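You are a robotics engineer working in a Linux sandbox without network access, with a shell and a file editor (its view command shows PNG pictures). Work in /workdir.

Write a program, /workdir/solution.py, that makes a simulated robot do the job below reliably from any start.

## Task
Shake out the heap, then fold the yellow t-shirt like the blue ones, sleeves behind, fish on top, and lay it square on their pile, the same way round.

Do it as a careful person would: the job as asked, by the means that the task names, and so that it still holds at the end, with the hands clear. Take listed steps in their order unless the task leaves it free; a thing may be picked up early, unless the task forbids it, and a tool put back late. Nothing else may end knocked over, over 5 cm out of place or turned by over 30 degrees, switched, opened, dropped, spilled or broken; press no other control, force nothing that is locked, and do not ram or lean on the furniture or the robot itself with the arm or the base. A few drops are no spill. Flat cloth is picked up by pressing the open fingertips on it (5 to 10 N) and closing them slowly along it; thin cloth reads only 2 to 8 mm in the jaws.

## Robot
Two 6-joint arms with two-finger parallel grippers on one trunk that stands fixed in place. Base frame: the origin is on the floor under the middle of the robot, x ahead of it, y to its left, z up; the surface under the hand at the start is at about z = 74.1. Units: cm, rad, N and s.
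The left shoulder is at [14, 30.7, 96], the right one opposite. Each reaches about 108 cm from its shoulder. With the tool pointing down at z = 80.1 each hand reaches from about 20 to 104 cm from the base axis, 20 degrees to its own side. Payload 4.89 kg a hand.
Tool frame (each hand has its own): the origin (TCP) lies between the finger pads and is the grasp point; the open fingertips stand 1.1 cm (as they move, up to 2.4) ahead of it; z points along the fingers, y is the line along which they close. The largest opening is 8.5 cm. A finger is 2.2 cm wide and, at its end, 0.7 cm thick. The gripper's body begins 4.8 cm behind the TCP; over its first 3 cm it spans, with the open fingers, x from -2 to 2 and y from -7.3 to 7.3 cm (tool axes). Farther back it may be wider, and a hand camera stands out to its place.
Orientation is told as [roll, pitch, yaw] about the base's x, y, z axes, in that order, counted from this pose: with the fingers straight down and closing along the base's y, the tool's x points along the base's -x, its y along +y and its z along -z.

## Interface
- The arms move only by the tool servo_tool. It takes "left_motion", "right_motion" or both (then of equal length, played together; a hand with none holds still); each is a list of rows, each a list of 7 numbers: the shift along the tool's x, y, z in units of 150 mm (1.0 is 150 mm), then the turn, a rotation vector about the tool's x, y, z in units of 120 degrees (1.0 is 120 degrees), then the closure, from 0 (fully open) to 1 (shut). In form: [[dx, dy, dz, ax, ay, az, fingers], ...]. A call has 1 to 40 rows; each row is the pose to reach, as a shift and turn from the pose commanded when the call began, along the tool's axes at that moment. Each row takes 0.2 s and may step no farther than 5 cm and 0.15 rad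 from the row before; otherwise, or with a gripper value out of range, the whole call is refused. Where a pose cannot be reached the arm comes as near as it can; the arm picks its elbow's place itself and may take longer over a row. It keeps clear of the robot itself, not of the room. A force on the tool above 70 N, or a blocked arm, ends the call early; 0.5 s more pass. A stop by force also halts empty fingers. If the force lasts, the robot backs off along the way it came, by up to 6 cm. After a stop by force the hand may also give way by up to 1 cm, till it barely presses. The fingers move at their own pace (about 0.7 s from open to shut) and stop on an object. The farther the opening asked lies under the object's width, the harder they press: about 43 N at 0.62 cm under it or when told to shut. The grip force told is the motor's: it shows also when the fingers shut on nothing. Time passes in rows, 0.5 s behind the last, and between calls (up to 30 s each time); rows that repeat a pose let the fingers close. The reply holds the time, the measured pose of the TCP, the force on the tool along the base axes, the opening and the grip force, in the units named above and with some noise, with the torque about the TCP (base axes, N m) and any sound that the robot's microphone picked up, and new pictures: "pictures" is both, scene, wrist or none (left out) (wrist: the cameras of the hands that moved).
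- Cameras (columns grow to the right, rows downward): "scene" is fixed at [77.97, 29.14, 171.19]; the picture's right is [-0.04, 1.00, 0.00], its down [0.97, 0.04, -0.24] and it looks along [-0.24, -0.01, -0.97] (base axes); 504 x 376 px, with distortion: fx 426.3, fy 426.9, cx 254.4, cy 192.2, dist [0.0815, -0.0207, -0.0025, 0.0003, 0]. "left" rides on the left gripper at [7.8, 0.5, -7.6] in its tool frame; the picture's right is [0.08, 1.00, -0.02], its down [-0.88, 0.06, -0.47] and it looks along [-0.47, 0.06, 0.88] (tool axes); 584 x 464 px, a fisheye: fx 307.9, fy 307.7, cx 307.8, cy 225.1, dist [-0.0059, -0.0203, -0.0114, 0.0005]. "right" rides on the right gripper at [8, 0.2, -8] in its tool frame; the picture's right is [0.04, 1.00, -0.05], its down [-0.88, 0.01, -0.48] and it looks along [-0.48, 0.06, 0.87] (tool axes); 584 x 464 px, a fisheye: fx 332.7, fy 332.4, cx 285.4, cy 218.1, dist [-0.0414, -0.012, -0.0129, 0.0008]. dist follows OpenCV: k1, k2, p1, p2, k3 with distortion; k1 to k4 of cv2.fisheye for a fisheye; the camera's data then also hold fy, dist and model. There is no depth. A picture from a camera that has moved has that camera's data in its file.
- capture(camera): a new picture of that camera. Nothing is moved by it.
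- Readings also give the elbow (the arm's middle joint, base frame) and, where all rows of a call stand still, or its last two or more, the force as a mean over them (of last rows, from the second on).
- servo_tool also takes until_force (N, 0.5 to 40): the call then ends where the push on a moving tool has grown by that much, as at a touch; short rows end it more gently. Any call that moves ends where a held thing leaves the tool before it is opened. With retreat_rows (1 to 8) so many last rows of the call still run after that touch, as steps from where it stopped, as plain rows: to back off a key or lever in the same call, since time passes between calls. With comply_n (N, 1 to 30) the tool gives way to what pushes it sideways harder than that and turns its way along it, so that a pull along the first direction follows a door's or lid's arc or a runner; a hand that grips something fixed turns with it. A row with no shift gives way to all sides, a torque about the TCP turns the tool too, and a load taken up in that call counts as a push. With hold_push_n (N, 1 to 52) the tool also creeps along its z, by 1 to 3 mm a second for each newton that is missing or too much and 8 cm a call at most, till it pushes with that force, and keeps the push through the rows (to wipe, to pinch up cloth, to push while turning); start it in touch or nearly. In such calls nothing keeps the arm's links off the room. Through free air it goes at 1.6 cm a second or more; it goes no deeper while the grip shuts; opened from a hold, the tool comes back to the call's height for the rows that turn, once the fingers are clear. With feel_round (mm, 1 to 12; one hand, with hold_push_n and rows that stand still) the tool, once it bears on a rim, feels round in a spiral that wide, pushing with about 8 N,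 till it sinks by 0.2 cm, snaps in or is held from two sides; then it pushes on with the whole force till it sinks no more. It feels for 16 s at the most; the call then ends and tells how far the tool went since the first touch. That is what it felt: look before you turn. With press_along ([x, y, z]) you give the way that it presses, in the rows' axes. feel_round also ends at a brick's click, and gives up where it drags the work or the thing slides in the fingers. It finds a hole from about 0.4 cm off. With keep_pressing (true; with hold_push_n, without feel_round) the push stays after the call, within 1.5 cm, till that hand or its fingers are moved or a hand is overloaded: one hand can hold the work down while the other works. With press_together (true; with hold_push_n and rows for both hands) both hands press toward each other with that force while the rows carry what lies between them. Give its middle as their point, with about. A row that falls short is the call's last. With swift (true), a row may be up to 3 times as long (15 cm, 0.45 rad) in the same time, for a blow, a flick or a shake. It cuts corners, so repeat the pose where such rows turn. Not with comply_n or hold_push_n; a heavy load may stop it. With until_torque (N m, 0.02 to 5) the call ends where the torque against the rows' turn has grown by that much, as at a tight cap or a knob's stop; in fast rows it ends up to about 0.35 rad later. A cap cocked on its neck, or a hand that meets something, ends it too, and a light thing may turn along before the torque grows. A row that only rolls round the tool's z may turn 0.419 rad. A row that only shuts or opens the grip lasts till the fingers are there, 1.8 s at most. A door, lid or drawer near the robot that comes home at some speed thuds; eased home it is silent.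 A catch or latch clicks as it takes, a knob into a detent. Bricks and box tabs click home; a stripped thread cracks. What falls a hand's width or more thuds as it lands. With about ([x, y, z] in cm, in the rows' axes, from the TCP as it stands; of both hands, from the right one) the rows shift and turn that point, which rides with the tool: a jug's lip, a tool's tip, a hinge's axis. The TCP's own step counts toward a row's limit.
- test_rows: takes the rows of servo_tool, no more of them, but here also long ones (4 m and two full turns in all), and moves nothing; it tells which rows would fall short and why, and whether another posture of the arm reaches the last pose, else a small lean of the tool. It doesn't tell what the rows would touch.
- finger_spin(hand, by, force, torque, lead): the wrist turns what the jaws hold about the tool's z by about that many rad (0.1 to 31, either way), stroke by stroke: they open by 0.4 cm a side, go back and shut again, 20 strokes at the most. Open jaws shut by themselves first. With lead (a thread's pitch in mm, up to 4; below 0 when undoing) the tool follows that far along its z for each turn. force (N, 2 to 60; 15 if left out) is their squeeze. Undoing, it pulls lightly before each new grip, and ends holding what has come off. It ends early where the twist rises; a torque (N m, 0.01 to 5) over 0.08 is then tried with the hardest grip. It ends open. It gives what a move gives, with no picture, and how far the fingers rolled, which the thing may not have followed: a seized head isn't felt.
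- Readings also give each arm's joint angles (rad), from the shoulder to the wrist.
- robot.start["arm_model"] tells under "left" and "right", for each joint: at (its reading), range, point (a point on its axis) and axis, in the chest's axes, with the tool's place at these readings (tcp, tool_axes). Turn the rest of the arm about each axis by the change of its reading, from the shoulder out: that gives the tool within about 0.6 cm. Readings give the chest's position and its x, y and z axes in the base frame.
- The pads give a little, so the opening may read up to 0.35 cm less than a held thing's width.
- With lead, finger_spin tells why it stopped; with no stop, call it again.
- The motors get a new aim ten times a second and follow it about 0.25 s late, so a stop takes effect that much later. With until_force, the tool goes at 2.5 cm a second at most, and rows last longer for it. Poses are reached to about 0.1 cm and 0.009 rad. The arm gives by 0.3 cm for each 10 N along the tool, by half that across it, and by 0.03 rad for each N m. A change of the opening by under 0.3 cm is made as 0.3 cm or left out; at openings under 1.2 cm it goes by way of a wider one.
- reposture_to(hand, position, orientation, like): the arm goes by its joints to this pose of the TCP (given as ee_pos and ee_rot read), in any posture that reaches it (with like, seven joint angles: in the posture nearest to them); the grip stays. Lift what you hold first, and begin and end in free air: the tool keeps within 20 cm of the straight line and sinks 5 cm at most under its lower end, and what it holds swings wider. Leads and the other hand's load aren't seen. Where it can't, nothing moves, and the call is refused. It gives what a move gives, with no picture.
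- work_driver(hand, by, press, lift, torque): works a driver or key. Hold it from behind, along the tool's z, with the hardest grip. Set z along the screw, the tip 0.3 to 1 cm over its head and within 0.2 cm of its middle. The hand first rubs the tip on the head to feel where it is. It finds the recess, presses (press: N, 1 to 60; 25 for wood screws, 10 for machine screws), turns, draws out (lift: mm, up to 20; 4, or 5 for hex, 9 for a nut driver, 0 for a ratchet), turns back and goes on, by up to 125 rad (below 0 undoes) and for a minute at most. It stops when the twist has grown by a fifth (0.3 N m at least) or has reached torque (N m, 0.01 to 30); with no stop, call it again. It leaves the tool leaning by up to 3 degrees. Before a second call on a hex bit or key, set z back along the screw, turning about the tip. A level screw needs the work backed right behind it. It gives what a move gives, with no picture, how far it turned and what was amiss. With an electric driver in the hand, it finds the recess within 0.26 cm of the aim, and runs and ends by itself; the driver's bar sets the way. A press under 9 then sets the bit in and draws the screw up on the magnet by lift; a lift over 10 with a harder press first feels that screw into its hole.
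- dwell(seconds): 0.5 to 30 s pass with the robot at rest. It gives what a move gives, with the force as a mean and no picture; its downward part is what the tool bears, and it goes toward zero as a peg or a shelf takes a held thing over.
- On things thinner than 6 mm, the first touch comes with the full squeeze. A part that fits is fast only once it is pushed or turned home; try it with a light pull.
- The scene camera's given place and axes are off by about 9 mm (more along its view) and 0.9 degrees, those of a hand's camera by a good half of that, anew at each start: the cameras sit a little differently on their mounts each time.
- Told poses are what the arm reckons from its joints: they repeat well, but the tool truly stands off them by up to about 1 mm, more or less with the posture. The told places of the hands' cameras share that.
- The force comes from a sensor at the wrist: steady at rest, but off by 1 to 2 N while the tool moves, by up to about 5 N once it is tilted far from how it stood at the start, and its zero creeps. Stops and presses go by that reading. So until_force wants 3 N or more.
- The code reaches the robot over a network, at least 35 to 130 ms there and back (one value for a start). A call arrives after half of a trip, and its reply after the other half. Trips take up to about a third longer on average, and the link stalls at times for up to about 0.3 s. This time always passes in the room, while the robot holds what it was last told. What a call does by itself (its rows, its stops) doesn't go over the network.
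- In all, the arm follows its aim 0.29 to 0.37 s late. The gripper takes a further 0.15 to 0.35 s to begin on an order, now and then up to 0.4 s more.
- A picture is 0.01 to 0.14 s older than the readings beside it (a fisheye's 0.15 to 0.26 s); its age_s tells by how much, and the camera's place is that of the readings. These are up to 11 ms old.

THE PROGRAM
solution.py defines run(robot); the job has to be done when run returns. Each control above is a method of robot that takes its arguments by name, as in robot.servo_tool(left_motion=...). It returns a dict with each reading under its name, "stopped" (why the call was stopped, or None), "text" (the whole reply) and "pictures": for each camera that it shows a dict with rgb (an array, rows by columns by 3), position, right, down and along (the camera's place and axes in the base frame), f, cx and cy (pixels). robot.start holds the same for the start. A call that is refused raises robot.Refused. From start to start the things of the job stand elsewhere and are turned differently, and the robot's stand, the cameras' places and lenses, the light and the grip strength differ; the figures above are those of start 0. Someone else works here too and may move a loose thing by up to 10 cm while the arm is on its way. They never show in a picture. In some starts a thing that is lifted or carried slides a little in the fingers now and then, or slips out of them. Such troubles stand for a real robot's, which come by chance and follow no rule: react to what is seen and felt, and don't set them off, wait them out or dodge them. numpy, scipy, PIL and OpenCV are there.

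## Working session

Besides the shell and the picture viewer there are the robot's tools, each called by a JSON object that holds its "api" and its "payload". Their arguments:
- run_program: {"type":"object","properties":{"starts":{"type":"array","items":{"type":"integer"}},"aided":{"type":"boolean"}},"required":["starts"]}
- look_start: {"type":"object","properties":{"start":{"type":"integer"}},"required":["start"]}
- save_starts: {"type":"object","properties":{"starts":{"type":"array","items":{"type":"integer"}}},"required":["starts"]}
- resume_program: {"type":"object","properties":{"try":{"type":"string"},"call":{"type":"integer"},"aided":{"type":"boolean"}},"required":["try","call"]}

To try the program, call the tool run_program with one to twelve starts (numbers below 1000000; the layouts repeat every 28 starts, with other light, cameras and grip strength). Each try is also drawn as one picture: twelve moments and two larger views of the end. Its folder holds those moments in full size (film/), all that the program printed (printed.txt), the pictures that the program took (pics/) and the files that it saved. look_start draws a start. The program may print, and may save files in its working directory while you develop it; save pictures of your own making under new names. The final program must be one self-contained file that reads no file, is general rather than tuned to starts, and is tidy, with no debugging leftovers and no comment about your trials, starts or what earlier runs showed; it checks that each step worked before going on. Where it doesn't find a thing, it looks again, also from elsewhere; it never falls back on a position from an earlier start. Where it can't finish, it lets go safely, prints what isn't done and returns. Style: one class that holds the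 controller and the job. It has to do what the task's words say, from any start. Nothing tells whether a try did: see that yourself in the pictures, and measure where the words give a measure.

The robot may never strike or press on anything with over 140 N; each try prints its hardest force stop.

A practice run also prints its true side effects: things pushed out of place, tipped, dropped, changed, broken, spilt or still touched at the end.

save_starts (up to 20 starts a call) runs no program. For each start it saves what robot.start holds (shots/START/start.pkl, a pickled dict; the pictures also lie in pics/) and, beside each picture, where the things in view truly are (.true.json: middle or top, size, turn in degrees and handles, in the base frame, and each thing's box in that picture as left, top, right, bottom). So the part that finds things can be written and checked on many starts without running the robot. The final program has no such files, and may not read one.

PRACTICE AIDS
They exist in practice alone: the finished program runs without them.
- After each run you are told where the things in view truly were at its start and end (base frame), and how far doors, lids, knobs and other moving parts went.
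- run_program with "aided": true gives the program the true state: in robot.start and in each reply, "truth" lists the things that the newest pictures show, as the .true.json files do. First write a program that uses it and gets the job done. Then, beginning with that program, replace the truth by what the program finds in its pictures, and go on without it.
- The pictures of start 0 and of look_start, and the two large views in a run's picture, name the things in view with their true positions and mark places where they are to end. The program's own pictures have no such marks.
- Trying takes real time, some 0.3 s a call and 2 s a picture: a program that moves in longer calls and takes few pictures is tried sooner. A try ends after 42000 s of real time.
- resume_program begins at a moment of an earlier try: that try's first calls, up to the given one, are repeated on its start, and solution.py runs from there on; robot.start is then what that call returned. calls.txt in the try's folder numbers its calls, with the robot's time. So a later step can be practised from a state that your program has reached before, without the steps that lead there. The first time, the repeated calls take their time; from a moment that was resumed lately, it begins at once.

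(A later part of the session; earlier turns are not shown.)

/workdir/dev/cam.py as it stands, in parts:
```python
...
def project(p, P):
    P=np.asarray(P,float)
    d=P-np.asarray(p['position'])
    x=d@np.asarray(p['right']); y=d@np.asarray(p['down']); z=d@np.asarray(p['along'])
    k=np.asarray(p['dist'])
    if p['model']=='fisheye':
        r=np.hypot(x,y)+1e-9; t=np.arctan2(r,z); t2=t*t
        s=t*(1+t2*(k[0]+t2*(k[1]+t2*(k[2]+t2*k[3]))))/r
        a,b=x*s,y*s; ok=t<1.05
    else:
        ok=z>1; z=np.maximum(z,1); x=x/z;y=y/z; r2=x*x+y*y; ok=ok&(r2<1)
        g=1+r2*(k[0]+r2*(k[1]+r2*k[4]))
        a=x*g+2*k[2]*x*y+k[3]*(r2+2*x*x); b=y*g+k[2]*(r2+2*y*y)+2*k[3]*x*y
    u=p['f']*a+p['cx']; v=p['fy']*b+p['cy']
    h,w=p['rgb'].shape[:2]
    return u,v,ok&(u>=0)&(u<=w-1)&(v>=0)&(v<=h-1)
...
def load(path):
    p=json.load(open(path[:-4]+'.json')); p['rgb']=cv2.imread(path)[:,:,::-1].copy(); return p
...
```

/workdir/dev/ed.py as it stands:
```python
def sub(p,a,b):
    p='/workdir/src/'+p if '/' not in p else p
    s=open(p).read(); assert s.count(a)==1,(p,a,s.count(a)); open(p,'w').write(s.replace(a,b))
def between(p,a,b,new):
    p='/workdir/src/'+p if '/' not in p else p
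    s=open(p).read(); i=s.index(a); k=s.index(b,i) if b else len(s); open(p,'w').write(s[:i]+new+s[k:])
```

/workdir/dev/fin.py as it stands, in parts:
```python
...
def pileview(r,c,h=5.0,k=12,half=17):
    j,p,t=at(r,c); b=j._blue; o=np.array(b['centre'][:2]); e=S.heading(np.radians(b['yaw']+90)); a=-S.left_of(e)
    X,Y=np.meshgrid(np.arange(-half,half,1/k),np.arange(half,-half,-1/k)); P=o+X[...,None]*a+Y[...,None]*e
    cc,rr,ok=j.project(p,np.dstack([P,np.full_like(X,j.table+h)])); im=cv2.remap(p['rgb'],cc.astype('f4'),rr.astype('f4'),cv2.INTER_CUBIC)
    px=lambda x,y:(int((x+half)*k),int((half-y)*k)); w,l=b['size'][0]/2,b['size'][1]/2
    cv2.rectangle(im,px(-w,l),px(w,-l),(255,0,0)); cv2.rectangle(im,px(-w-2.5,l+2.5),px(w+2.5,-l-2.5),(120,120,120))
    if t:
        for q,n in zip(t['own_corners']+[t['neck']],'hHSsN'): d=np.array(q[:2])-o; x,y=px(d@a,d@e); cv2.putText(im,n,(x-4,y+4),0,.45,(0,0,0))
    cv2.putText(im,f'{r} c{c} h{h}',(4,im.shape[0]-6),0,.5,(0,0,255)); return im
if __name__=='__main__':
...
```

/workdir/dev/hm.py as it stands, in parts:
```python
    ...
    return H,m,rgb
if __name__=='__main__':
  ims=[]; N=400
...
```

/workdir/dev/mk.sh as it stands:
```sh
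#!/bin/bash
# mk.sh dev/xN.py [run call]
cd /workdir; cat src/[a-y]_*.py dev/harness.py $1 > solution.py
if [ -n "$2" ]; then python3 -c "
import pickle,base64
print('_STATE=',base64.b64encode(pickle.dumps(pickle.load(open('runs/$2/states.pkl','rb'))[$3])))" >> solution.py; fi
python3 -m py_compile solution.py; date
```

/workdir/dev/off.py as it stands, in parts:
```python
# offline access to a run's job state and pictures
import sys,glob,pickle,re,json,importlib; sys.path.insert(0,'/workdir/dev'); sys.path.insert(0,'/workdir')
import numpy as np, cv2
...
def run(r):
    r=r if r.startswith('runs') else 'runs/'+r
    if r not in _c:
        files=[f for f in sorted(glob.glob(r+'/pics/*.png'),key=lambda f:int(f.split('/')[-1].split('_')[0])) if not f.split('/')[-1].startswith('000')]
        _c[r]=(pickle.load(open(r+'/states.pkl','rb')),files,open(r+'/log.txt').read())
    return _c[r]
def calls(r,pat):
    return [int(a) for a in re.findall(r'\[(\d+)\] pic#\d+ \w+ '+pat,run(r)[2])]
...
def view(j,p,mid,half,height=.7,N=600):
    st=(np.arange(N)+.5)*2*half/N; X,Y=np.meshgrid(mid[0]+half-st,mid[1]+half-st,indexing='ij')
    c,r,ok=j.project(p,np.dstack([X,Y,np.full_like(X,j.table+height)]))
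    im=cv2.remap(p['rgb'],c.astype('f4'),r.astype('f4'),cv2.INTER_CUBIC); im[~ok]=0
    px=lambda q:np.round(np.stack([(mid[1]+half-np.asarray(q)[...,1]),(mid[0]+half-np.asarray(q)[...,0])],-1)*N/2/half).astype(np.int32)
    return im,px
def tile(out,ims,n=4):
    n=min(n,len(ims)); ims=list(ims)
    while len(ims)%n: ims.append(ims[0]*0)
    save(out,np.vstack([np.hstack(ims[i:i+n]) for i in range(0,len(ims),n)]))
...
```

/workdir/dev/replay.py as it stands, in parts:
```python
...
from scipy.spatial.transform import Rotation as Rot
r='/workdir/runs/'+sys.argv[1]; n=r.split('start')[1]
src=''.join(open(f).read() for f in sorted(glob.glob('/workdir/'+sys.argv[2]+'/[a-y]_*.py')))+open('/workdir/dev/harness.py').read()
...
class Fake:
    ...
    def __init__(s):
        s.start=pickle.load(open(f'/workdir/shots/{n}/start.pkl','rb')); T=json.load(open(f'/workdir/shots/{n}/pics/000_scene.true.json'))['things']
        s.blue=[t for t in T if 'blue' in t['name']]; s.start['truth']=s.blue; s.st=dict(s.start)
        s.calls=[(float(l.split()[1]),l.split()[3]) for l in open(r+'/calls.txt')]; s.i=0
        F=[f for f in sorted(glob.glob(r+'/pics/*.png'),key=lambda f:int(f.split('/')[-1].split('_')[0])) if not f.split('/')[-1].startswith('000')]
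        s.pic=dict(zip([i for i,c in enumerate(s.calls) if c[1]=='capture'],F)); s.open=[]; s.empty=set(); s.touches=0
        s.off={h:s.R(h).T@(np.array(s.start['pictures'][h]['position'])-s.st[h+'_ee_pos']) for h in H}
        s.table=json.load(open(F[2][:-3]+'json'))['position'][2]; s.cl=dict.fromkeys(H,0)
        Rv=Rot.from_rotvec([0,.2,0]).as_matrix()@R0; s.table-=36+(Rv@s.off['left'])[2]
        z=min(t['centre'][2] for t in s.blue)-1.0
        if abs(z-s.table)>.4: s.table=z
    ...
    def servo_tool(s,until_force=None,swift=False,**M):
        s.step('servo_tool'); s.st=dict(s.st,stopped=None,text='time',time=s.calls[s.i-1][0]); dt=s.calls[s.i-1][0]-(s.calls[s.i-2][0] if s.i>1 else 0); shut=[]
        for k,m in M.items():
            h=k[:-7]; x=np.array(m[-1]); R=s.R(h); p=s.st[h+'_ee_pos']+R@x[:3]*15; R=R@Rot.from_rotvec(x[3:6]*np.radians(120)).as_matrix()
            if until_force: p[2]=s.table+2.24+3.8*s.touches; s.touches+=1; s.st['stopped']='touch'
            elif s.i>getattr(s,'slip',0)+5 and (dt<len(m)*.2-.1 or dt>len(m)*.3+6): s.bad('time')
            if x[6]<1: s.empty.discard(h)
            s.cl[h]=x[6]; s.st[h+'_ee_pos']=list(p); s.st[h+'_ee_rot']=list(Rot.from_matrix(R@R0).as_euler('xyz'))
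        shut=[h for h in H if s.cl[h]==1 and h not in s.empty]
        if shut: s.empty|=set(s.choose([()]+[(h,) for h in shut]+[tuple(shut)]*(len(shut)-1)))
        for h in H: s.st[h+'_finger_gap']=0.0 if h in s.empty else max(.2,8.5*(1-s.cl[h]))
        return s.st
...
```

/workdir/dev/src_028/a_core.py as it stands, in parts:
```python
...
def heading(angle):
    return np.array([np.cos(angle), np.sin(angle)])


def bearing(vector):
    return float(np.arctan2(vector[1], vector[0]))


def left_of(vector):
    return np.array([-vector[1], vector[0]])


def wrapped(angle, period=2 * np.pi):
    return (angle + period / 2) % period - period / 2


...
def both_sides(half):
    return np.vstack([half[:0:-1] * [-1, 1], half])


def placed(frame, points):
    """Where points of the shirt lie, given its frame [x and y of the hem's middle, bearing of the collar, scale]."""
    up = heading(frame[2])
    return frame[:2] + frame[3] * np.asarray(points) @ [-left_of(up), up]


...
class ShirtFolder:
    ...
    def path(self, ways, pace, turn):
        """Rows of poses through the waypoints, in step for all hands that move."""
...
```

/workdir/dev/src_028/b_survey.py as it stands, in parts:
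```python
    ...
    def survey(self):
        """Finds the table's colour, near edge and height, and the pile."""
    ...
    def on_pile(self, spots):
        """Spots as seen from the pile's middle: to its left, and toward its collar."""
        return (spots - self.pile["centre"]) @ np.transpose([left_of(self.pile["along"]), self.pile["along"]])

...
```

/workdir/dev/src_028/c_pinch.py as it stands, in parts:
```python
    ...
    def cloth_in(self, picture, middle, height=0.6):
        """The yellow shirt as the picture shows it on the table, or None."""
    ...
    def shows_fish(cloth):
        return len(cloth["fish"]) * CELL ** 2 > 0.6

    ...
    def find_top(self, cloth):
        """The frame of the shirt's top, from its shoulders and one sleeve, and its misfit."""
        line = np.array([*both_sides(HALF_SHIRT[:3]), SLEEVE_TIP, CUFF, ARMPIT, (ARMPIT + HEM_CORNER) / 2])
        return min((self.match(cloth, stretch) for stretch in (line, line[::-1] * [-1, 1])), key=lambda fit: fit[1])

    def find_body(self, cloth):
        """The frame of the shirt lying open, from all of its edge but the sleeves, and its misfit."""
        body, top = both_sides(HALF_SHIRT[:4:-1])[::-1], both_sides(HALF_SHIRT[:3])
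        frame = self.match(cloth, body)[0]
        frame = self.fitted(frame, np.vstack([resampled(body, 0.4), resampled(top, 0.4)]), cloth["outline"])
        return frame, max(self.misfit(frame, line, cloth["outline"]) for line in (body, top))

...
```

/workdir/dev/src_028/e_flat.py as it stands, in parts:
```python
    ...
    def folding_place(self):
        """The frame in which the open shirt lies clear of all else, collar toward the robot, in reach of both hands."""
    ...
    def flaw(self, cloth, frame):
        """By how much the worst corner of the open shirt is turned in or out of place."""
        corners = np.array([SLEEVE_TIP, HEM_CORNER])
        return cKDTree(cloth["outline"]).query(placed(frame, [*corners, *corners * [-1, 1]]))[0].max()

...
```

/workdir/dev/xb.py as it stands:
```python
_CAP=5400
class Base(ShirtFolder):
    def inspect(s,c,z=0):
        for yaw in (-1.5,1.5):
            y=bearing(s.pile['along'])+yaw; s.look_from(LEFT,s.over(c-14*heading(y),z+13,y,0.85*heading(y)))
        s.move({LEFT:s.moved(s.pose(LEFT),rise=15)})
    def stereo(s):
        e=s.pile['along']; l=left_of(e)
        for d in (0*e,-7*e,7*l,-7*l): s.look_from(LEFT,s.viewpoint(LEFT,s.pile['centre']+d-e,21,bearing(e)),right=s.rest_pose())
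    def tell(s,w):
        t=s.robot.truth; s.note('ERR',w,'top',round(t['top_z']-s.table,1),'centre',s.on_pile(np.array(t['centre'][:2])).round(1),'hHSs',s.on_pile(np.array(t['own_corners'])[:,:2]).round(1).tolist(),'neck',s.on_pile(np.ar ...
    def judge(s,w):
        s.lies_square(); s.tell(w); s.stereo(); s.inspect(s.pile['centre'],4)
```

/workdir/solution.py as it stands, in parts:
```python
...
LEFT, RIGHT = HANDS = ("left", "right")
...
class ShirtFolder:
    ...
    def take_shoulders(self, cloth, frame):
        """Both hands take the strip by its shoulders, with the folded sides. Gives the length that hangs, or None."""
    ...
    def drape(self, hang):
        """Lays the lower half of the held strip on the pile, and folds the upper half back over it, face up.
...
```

```bash
cd /workdir && cat > dev/una.py <<'EOF'
# unaided tries: job state after the survey (replayed), and all top-down looks
import sys,os,glob,pickle,json; sys.path.insert(0,'/workdir/dev'); sys.path.insert(0,'/workdir')
import numpy as np,cv2
from cam import load,save
from off import view,tile,S
from scipy.spatial.transform import Rotation as Rot
R0=np.diag([-1.,1,-1]); H=('left','right')
class Fake:
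    class Refused(Exception): pass
    def __init__(s,r):
        s.r=r='/workdir/runs/'+r; n=r.split('start')[1]
        s.start=pickle.load(open(f'/workdir/shots/{n}/start.pkl','rb')); T=json.load(open(f'/workdir/shots/{n}/pics/000_scene.true.json'))['things']
        s.blue=max((t for t in T if 'blue' in t['name']),key=lambda t:t['centre'][2]); s.st=dict(s.start); s.i=0; s.touches=0
        s.calls=[(float(l.split()[1]),l.split()[3]) for l in open(r+'/calls.txt')]
        F=[f for f in sorted(glob.glob(r+'/pics/*.png'),key=lambda f:int(f.split('/')[-1].split('_')[0])) if not f.split('/')[-1].startswith('000')]
        s.pic=dict(zip([i+1 for i,c in enumerate(s.calls) if c[1]=='capture'],F)); s.F=F
        cam=lambda p:np.stack([p['right'],p['down'],p['along']],1); s.cam=cam
        s.rel={h:cam(s.start['pictures'][h]).T@s.R(h) for h in H}; s.table=s.blue['centre'][2]-3.12
    def R(s,h): return Rot.from_euler('xyz',s.st[h+'_ee_rot']).as_matrix()@R0
    def servo_tool(s,until_force=None,swift=False,**M):
        s.st=dict(s.st,stopped=None)
        for k,m in M.items():
            h=k[:-7]; x=np.array(m[-1]); R=s.R(h); p=s.st[h+'_ee_pos']+R@x[:3]*15; R=R@Rot.from_rotvec(x[3:6]*np.radians(120)).as_matrix()
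            if until_force: p[2]=s.table+2.24+3.83*s.touches; s.touches+=1; s.st['stopped']='touch'
            s.st[h+'_ee_pos']=list(p); s.st[h+'_ee_rot']=list(Rot.from_matrix(R@R0).as_euler('xyz')); s.st[h+'_finger_gap']=8.5*(1-x[6])
        return s.st
    def capture(s,camera): s.i+=1; return dict(pictures={camera:load(s.F[s.i-1])})
    def picture(s,c):
        p=load(s.pic[c]); h='left' if 'left' in s.pic[c].split('/')[-1] else 'right'; return dict(p,hand=h,tool=s.cam(p)@s.rel[h])
def job(r):
    f=Fake(r); j=S.ShirtFolder(f); j.note=lambda *a:None; k=f.r+'/survey.pkl'
    if os.path.exists(k): j.__dict__.update(pickle.load(open(k,'rb')))
    else: j.survey(); pickle.dump({a:b for a,b in j.__dict__.items() if a not in('robot','note','reading')},open(k,'wb'))
    looks=[]
    for c,fn in f.pic.items():
        d=json.load(open(fn[:-3]+'json'))
        if c>29 and 'left' in fn.split('/')[-1] and d['along'][2]<-.9 and 44<d['position'][2]-j.table<54.5 and abs(S.wrapped(S.bearing(d['down'])-S.bearing(j.ahead)))<.25 and d['position'][2]-j.table>47: looks.append(c)
    return f,j,looks
def stacked(j,p):
    cloth=j.cloth_in(p,j.pile['centre'],j.pile['height']+1.6)
    first,low,high,last=np.percentile(j.on_pile(cloth["spots"]),[0,10,90,100],axis=0)
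    over=np.array([-first,last])-[j.pile["width"]/2,j.pile["length"]/2]; st=np.array([low-first,last-high])-(high-low)/8
    return 'over %s stick %s fill %.3f fish %.2f %s'%(over.round(1).tolist(),st.round(2).tolist(),cloth['area']/np.prod(last-first),len(cloth['fish'])/j.pile['print'],(cloth['fish'].mean(0)-j.pile['fish']).round(1) if len(cloth['fish']) else '')
def pileview(f,j,p,txt,h=6.2,k=12,half=15):
    b=f.blue; o=np.array(b['centre'][:2]); e=S.heading(np.radians(b['yaw']+90)); a=-S.left_of(e)
    X,Y=np.meshgrid(np.arange(-half,half,1/k),np.arange(half,-half,-1/k)); P=o+X[...,None]*a+Y[...,None]*e
    cc,rr,ok=j.project(p,np.dstack([P,np.full_like(X,j.table+h)])); im=cv2.remap(p['rgb'],cc.astype('f4'),rr.astype('f4'),cv2.INTER_CUBIC)
    im=np.clip(im*(200/np.percentile(im,90)),0,255).astype('u1'); px=lambda x,y:(int((x+half)*k),int((half-y)*k)); w,l=b['size'][0]/2,b['size'][1]/2
    cv2.rectangle(im,px(-w,l),px(w,-l),(255,0,0)); cv2.rectangle(im,px(-w-2.5,l+2.5),px(w+2.5,-l-2.5),(120,120,120)); cv2.putText(im,txt,(4,im.shape[0]-6),0,.5,(0,0,255)); return im
def ends(r):
    f,j,looks=job(r); out=[]
    for c in looks:   # a look that follows the plumb pictures (left then right, back to back)
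        if c-4 in f.pic and c-5 in f.pic: out.append(c)
    return f,j,out
if __name__=='__main__':
    if sys.argv[1]=='ends':
        ims=[]
        for d in sorted(glob.glob('/workdir/runs/'+sys.argv[2]+'*')):
            r=d.split('/')[-1]; f,j,cs=ends(r)
            for c in cs: p=f.picture(c); last=c==len(f.calls); print(r,c,'END' if last else '   ',stacked(j,p)); ims.append(pileview(f,j,p,f'{r} c{c}'+' END'*last))
        tile('/workdir/v/a.png',ims,6)
    else:
        f,j,looks=job(sys.argv[1]); ims=[]; print(j.pile['length'],j.pile['width'],j.folding_place(),j.mount_error.round(3),'need',.94*S.OPEN_AREA*(j.pile['length']/S.FOLDED_LENGTH)**2)
        a,b=map(int,sys.argv[2:4]) if sys.argv[2:] else (0,9999)
        for c in looks:
            if not a<=c<=b: continue
            p=f.picture(c); m=np.array(p['position'][:2])+5*j.ahead; cl=j.cloth_in(p,m)
            if not cl: continue
            body,bm=j.find_body(cl); top,tm=j.find_top(cl); t=f"{c} b{bm:.2f} t{tm:.2f} f{j.flaw(cl,body):.1f} a{cl['area']:.0f}"+' FISH'*j.shows_fish(cl)
            im,px=view(j,p,cl['centre'],36,N=300); cv2.polylines(im,[px(cl['outline'])],True,(255,0,0)); 
            if min(bm,tm)<1.1: cv2.polylines(im,[px(S.placed(body if bm<1.1 else top,S.both_sides(S.HALF_SHIRT)))],True,(0,0,255))
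            cv2.rectangle(im,(0,0),(300,18),(255,255,255),-1); cv2.putText(im,t,(2,13),0,.45,(0,0,0)); ims.append(im)
        tile('/workdir/v/a.png',ims,6)
EOF
python3 dev/una.py 028_start81
```

```text
21.8632804748503 18.14138385583493 [87.18046348 29.77035362  2.64159265  0.98483245] [ 0.433 -0.237  0.481 -0.004  0.002 -0.001] need 1276.3817701252192
```

View /workdir/v/a.png

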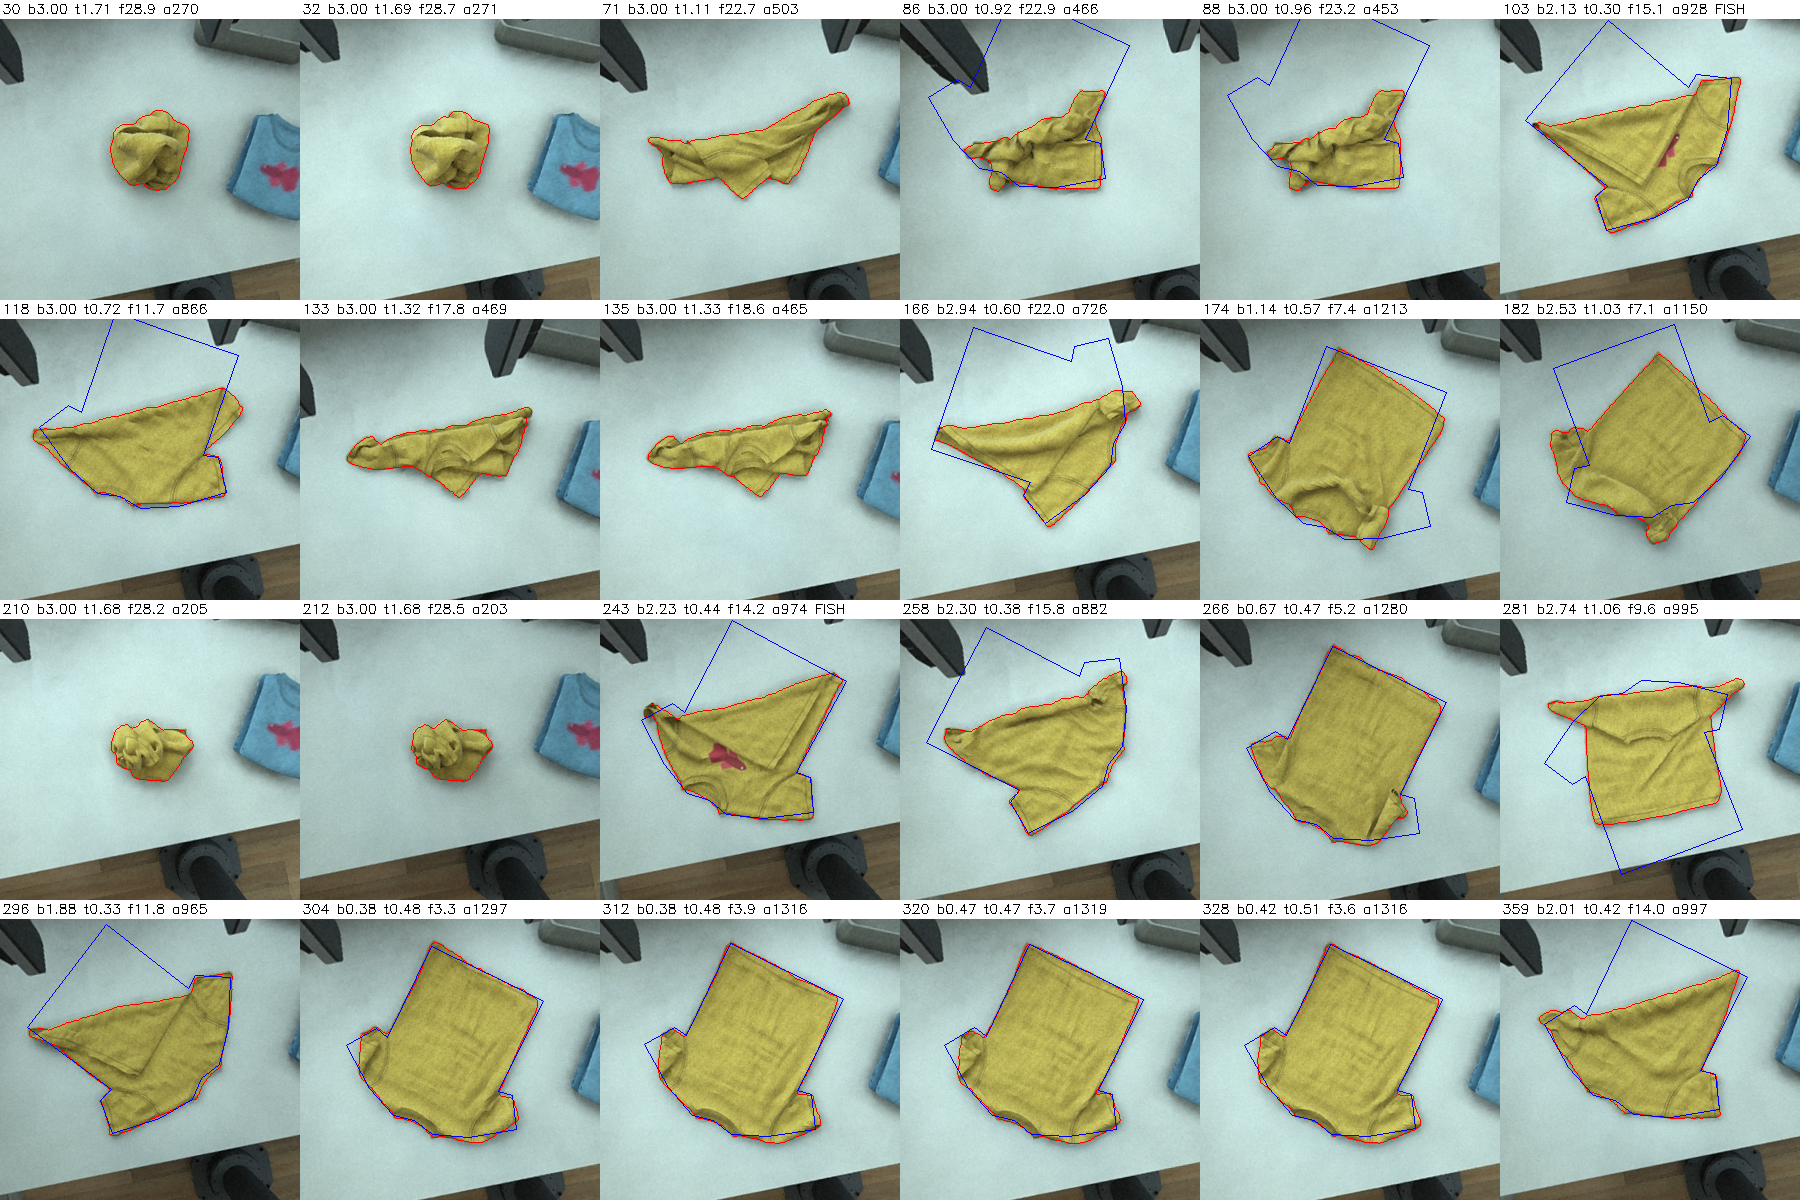

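```bash
cd /workdir && python3 dev/una.py ends 028
```

```text
028_start59 210 END over [[1.0, 0.2], [0.6, -0.2]] stick [[0.65, 0.47], [0.4, 0.98]] fill 0.895 fish 0.93 [1.8 0.9]
028_start61 186     over [[1.3, 1.0], [-0.1, 0.3]] stick [[0.93, 0.39], [0.17, 0.73]] fill 0.912 fish 1.00 [1.5 1.6]
028_start61 367 END over [[0.3, 0.3], [-0.2, 0.8]] stick [[0.28, 0.32], [0.33, 1.29]] fill 0.914 fish 0.96 [1.5 0. ]
028_start66 141     over [[-0.8, -0.4], [-0.3, 1.6]] stick [[0.33, 0.1], [0.81, 1.55]] fill 0.873 fish 0.91 [3.  0.5]
028_start66 317     over [[0.8, 0.4], [-0.7, 0.7]] stick [[0.72, 0.3], [0.29, 1.59]] fill 0.879 fish 0.73 [ 1.6 -0.9]
028_start66 473 END over [[-0.2, -0.5], [-0.8, 1.5]] stick [[0.39, 0.2], [0.24, 1.72]] fill 0.885 fish 0.87 [ 2.5 -1.3]
028_start69 155 END over [[0.8, -0.6], [0.1, 0.4]] stick [[0.71, 0.18], [0.29, 0.93]] fill 0.912 fish 0.92 [1.9 0.3]
028_start71 262 END over [[1.0, -0.5], [-0.6, 1.0]] stick [[0.71, 0.34], [0.76, 1.21]] fill 0.877 fish 0.77 [ 1.8 -1. ]
028_start72 168     over [[-0.0, -3.4], [-1.4, 2.7]] stick [[0.47, 0.54], [0.28, 1.66]] fill 0.874 fish 0.90 [ 6.9 -4.9]
028_start72 335 END over [[-0.4, -0.6], [0.5, 1.8]] stick [[0.37, 0.36], [0.89, 1.43]] fill 0.878 fish 1.06 [ 2.9 -0.2]
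028_start78 120 END over [[-0.9, -0.7], [-0.3, 1.4]] stick [[0.3, 0.34], [0.35, 1.03]] fill 0.916 fish 0.81 [ 2.4 -0.2]
028_start79 364     over [[-0.5, -0.9], [0.3, 0.2]] stick [[0.59, 0.16], [1.1, 1.3]] fill 0.856 fish 0.86 [1.6 1.7]
028_start79 508 END over [[-0.4, 0.0], [-0.0, 0.4]] stick [[0.64, 0.3], [0.43, 1.32]] fill 0.888 fish 0.79 [1.7 0.3]
028_start80 258     over [[1.7, 2.1], [1.1, -1.1]] stick [[1.67, 0.62], [0.44, 0.87]] fill 0.866 fish 0.67 [0.8 1.8]
028_start80 530     over [[0.6, -0.5], [0.5, 1.2]] stick [[0.97, 0.3], [0.72, 1.09]] fill 0.867 fish 0.75 [ 1.6 -0.8]
028_start80 758 END over [[0.7, -0.5], [0.6, 0.8]] stick [[0.55, 0.23], [0.31, 0.75]] fill 0.931 fish 0.79 [2.3 0. ]
028_start82 415 END over [[-0.4, 0.4], [-0.5, -0.3]] stick [[0.41, 0.22], [0.45, 1.15]] fill 0.906 fish 0.93 [ 1.  -0.5]
028_start83 334     over [[0.8, 1.2], [2.3, -1.9]] stick [[1.03, 0.58], [1.08, 0.72]] fill 0.857 fish 0.86 [ 0.7 -0.5]
028_start83 464 END over [[0.2, 0.3], [-1.3, 0.8]] stick [[0.51, 0.36], [0.35, 0.55]] fill 0.928 fish 0.97 [2.4 0.5]
```

View /workdir/v/a.png

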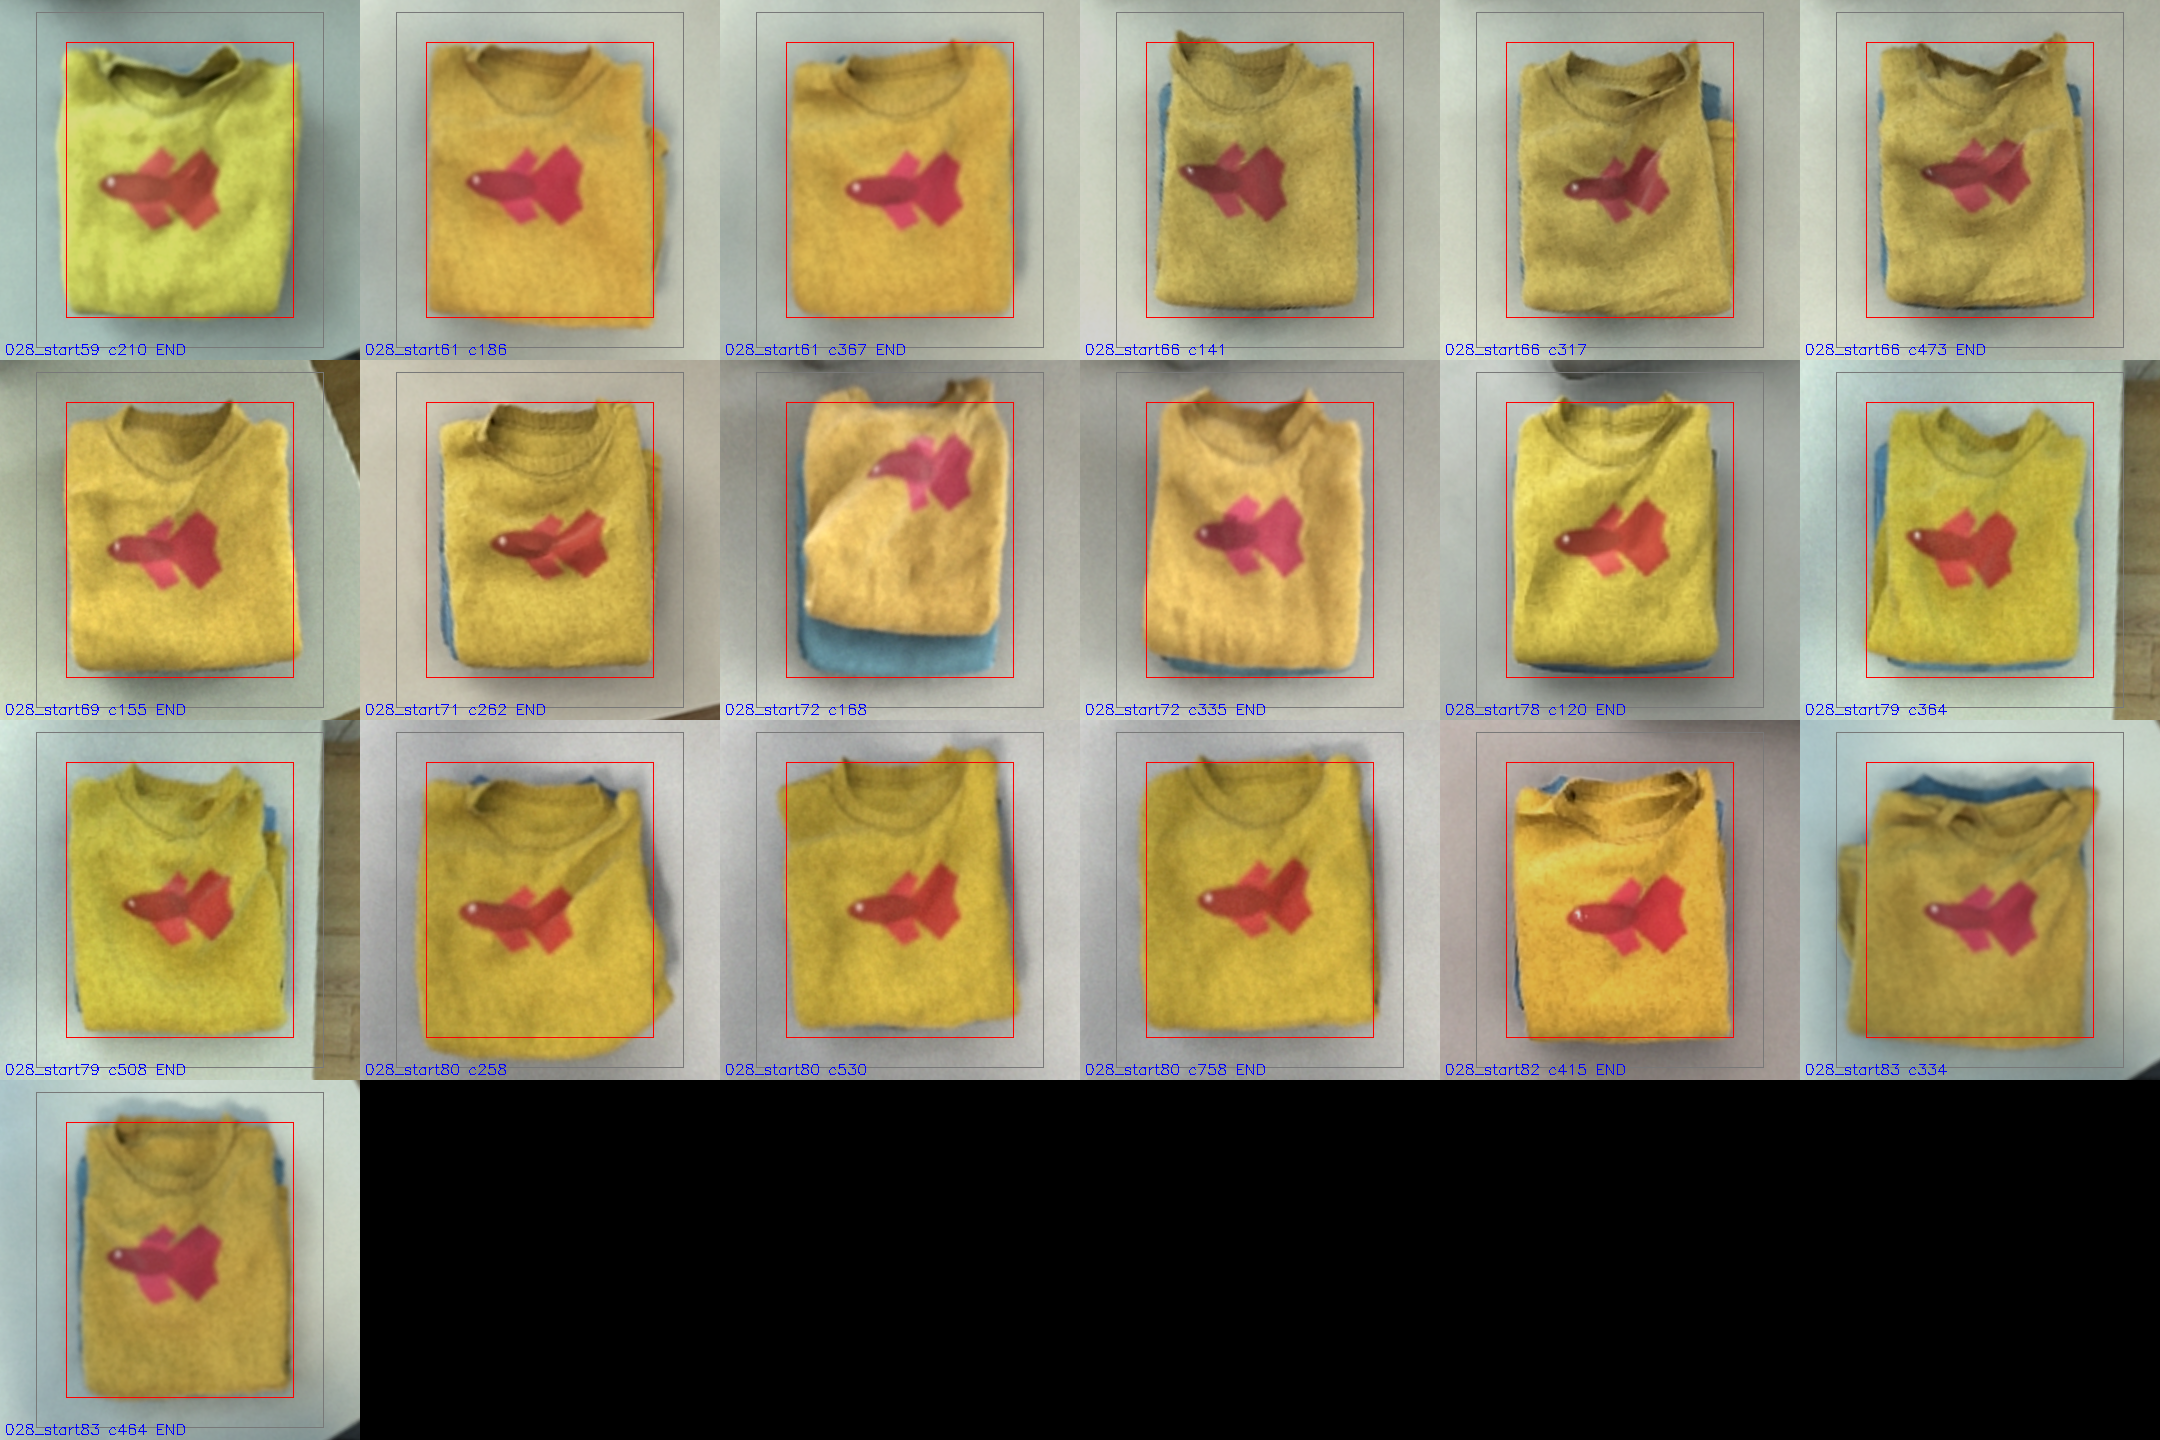

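```bash
cd /workdir && cat > dev/uchain.py <<'EOF'
# uchain.py RUN:call ... : open shirt, strip, hanging pictures, end
from una import *
ims=[]; N=360
for a in sys.argv[1:]:
    r,c=a.split(':'); c=int(c); f,j,looks=job(r); prev=[k for k in looks if k<c-6]
    def flat(k,half):
        p=f.picture(k); cl=j.cloth_in(p,np.array(p['position'][:2])+5*j.ahead,1.0); e=S.heading(j.folding_place()[2]); aa=S.left_of(e)
        X,Y=np.meshgrid(np.linspace(-half,half,N),np.linspace(half,-half,N)); P=cl['centre']+X[...,None]*aa+Y[...,None]*e
        cc,rr,ok=j.project(p,np.dstack([P,np.full_like(X,j.table+1)])); im=cv2.remap(p['rgb'],cc.astype('f4'),rr.astype('f4'),cv2.INTER_CUBIC); cv2.putText(im,f'c{k} mirrored',(4,14),0,.5,(0,0,255)); return im
    ims+=[flat(prev[-1],24)]+[cv2.resize(f.picture(k)['rgb'][:400,92:492],(N,N)) for k in(c-5,c-4)]+[pileview(f,j,f.picture(c),a)]
tile('/workdir/v/a.png',ims,4)
EOF
python3 dev/uchain.py 028_start61:367 028_start66:317 028_start66:473 028_start71:262 028_start80:258
```

```text
(no output)
```

View /workdir/v/a.png

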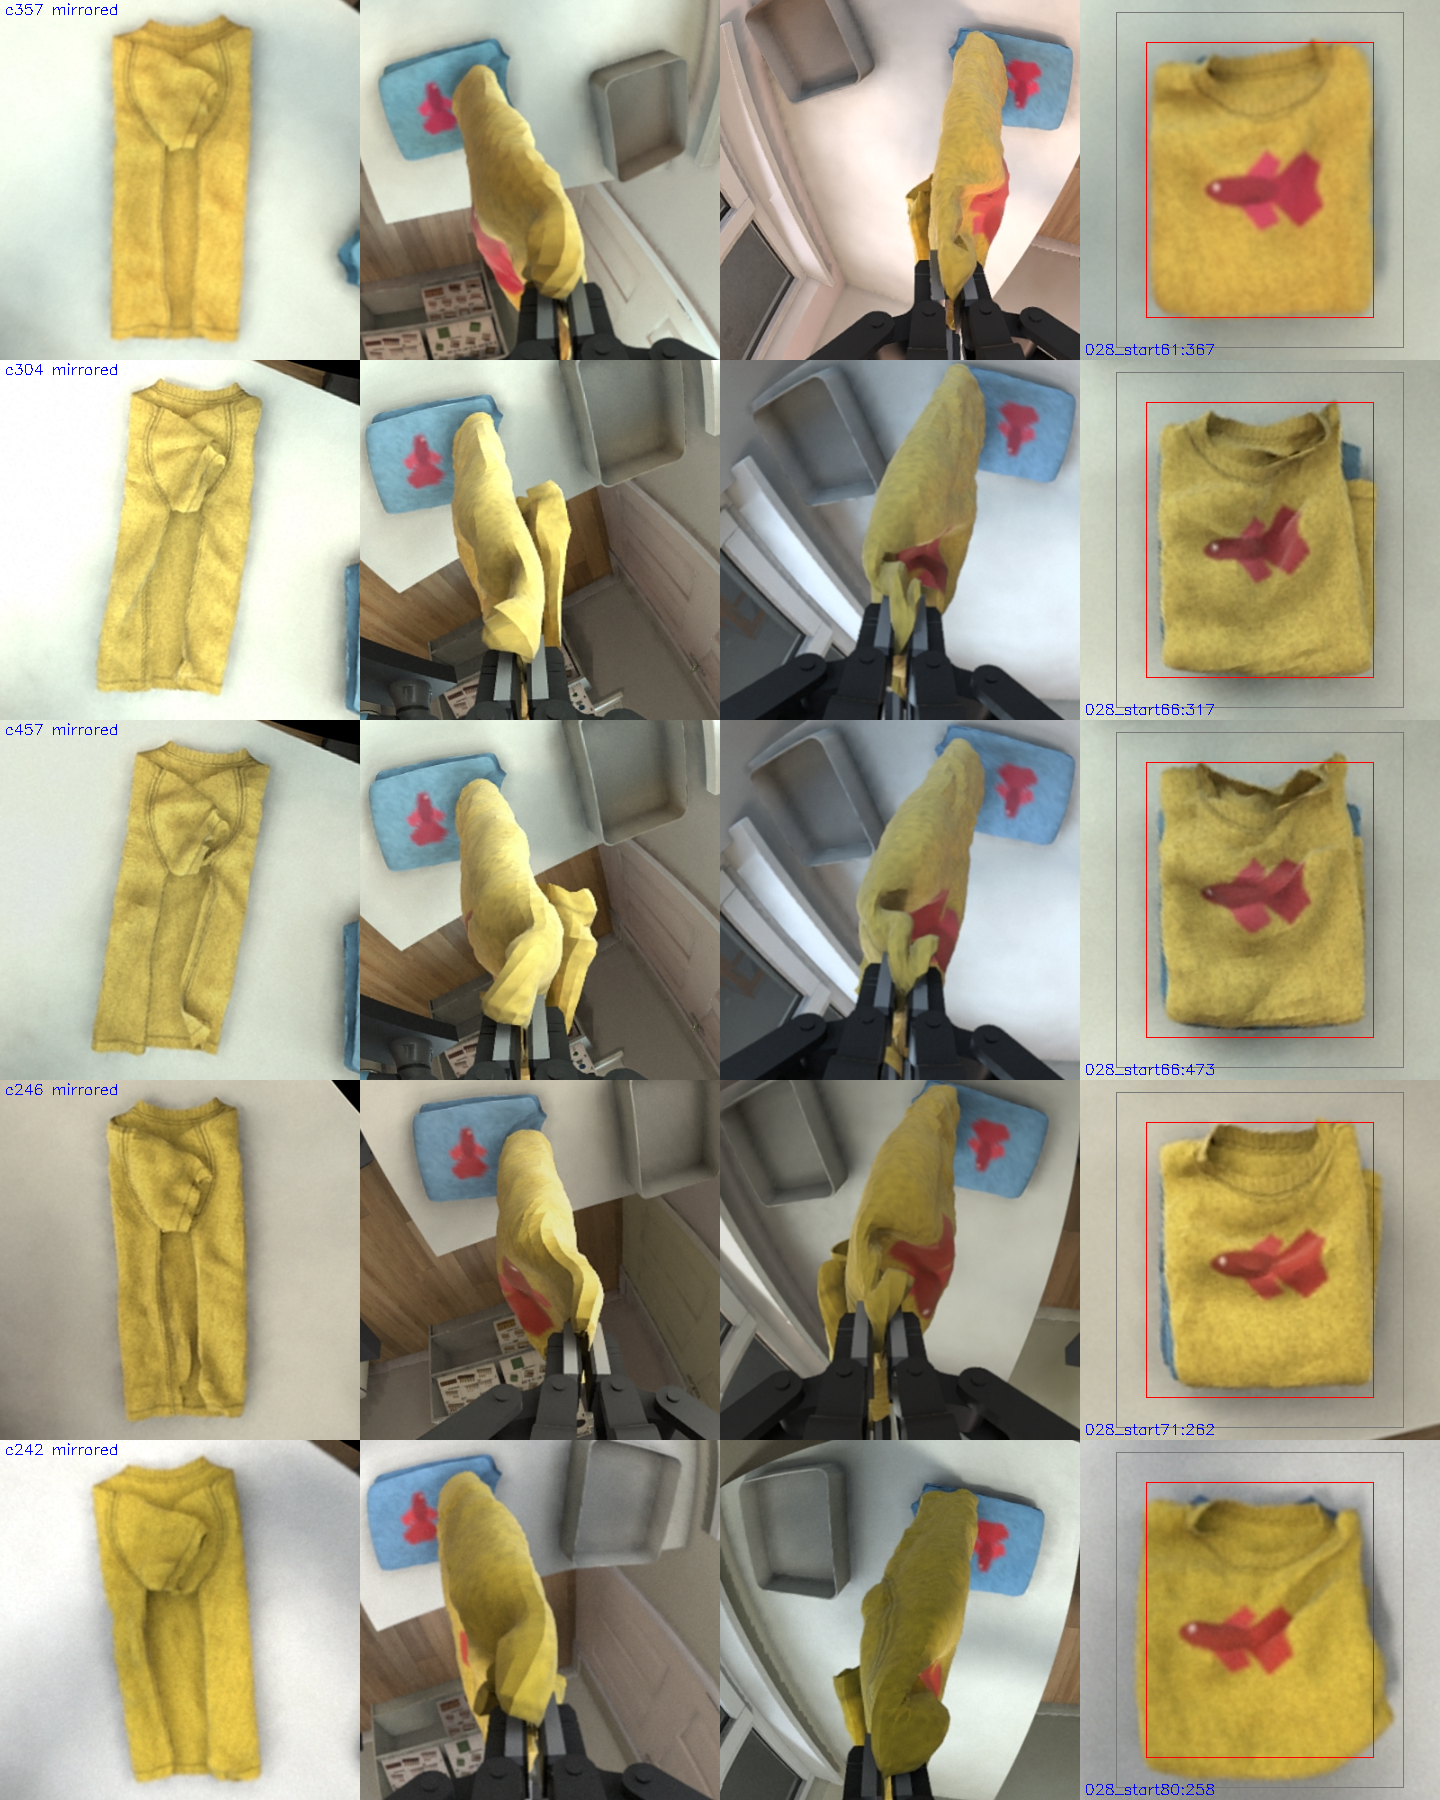

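```bash
cd /workdir && cat > /tmp/g.py <<'EOF'
import glob,re,numpy as np
from numpy import array
for r in sorted(glob.glob('runs/020_*'))+sorted(glob.glob('runs/028_*')):
    try: L=open(r+'/log.txt').read().split('\n')
    except: continue
    for l in L:
        if l.startswith('grips'): g=eval(l[6:]); pl=[]; gaps=None
        if l.startswith('plumb'): pl.append(round(float(l.split()[1]),1))
        if 'drape<' in l and 'rows' in l and not gaps: gaps=re.findall(r'gap ([\d.]+)',l)
        if l.startswith('STACKED'):
            a=np.arctan2(*g['right']['sweep'][::-1])-np.arctan2(*g['left']['sweep'][::-1])
            print(r,[round(float(np.linalg.norm(x['lean'])),2) for x in g.values()],round(a,2),gaps,pl)
EOF
python3 /tmp/g.py
```

```text
runs/020_start29 [0.4, 0.4] 0.0 ['0.36', '0.52'] [0.5]
runs/020_start30 [0.4, 0.4] 0.0 ['0.36', '0.76'] [-0.1]
runs/020_start32 [0.4, 0.4] 0.0 ['0.44', '0.36'] [4.0, 0.7, 1.3]
runs/020_start32 [0.4, 0.4] 0.0 ['0.52', '0.32'] [3.4, 2.0, 1.4]
runs/020_start34 [0.4, 0.4] 0.0 ['0.36', '0.45'] [2.1, 0.8, 0.5]
runs/020_start35 [0.4, 0.4] 0.0 ['0.6', '0.39'] [0.6]
runs/020_start36 [0.4, 0.4] 0.0 ['0.44', '0.51'] [-2.3, -0.8, -1.2]
runs/020_start36 [0.4, 0.4] 0.0 ['0.47', '0.55'] [0.2]
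runs/020_start37 [0.4, 0.4] 0.0 ['0.43', '0.48'] [-1.0, -0.7]
runs/020_start39 [0.4, 0.4] 0.0 ['0.51', '0.68'] [0.0]
runs/020_start39 [0.4, 0.4] 0.0 ['0.43', '0.49'] [0.0]
runs/020_start40 [0.4, 0.45] 0.1 ['0.48', '0.44'] [4.1, 1.5, 1.3]
runs/020_start47 [0.4, 0.4] 0.1 ['0.77', '0.45'] [-0.5]
runs/020_start50 [0.4, 0.4] 0.0 ['0.53', '0.43'] [1.3, 0.9, 0.6]
runs/020_start52 [0.4, 0.4] 0.0 ['0.45', '0.64'] [4.5, 1.8, 1.9]
runs/028_start61 [0.4, 0.5] 0.1 ['0.2', '0.2'] [2.7, 2.7, -2.9]
runs/028_start61 [0.4, 0.5] 0.0 ['0.2', '0.2'] [0.2]
runs/028_start69 [0.4, 0.4] 0.0 ['0.2', '0.2'] [2.6, 2.0, 1.4]
runs/028_start71 [0.4, 0.4] 0.1 ['0.2', '0.2'] [4.5, 4.1, 3.6]
runs/028_start72 [0.4, 0.4] 0.0 ['0.2', '0.2'] [-1.2, -0.1]
runs/028_start72 [0.4, 0.4] 0.0 ['0.2', '0.2'] [0.5]
runs/028_start78 [0.4, 0.4] 0.0 ['0.2', '0.2'] [2.5, 0.5]
```

```bash
cd /workdir && cat > dev/x6.py <<'EOF'
class Dev(Base):
    def dev(s):
        p=s.picture(LEFT); cl=s.cloth_in(p,np.array(p['position'][:2]),1.0)
        u=np.linalg.svd(cl['spots']-cl['centre'],full_matrices=False)[2][0]; u*=-np.sign(u@s.ahead)
        frame=np.array([*(cl['centre']-20.5*u),bearing(u),1.0])
        s.drape(s.take_shoulders(cl,frame)); s.judge('end')
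EOF
sed -i 's/s.lies_square(); /s.lies_square(0); /' dev/xb.py
cat > dev/vary.py <<'EOF'
# vary.py old new [old new ...] : edits solution.py
import sys; sys.path.insert(0,'/workdir/dev')
from ed import sub
a=sys.argv[1:]
for o,n in zip(a[::2],a[1::2]): sub('/workdir/solution.py',o,n)
compile(open('/workdir/solution.py').read(),'s','exec')
EOF
dev/mk.sh "dev/xb.py dev/x6.py" 020_start52 130; python3 dev/vary.py "top - HOLD * (up + splay), -up, HOLD + 0.8" "top - HOLD * (up + splay) - (0.2+0.8*SIDE[hand])*up, -up, HOLD + 1.0+0.8*SIDE[hand]"
```

```text
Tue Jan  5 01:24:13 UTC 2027
```

{"api": "resume_program", "payload": {"try": "020_start52", "call": 130, "aided": true}}

```text
start 52: the program ran to its end; ended at 340 s after 24 calls; force stops 0; side effects: none; picture: runs/030_start52/film.png
truly, at the start (base frame, cm): yellow t-shirt middle [69.3, 42.7, 77.8], its own corners (two of the hem, then the upper outer ends) [[67.4, 44.1, 74.4], [68.8, 38.7, 74.4], [77.0, 41.5, 77.2], [61.9, 42.0, 74.3]], the middle of its top edge [71.1, 38.2, 75.9], 16% lying open; folded blue t-shirt middle [60.7, 5.6, 77.3], turned -96.0 degrees; folded blue t-shirt middle [61.7, 5.4, 75.2], turned -98.0 degrees
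truly, at the end (base frame, cm): yellow t-shirt middle [60.3, 5.6, 79.6], its own corners (two of the hem, then the upper outer ends) [[67.0, 7.3, 78.6], [66.9, 0.9, 78.5], [62.2, 9.6, 80.0], [63.2, 3.6, 78.9]], the middle of its top edge [71.1, 4.2, 78.5], 27% lying open; folded blue t-shirt middle [60.7, 5.6, 77.3], turned -96.0 degrees; folded blue t-shirt middle [61.7, 5.4, 75.2], turned -98.0 degrees
```

```bash
cd /workdir && dev/mk.sh "dev/xb.py dev/x6.py" 020_start52 130; python3 dev/vary.py "top - HOLD * (up + splay), -up, HOLD + 0.8" "top - HOLD * (up + splay) - 1.4*splay, -up, HOLD + 0.8"
```

```text
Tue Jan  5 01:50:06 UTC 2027
```

{"api": "resume_program", "payload": {"try": "020_start52", "call": 130, "aided": true}}

```text
start 52: the program ran to its end; ended at 340 s after 27 calls; force stops 0; side effects: none; picture: runs/031_start52/film.png
truly, at the start (base frame, cm): yellow t-shirt middle [69.3, 42.7, 77.8], its own corners (two of the hem, then the upper outer ends) [[67.4, 44.1, 74.4], [68.8, 38.7, 74.4], [77.0, 41.5, 77.2], [61.9, 42.0, 74.3]], the middle of its top edge [71.1, 38.2, 75.9], 16% lying open; folded blue t-shirt middle [60.7, 5.6, 77.3], turned -96.0 degrees; folded blue t-shirt middle [61.7, 5.4, 75.2], turned -98.0 degrees
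truly, at the end (base frame, cm): yellow t-shirt middle [60.8, 5.4, 80.0], its own corners (two of the hem, then the upper outer ends) [[67.8, 4.6, 78.5], [67.9, 3.0, 78.6], [62.8, 9.1, 80.4], [63.3, 3.9, 79.2]], the middle of its top edge [70.2, 4.6, 80.6], 23% lying open; folded blue t-shirt middle [60.7, 5.6, 77.3], turned -96.0 degrees; folded blue t-shirt middle [61.7, 5.4, 75.2], turned -98.0 degrees
```

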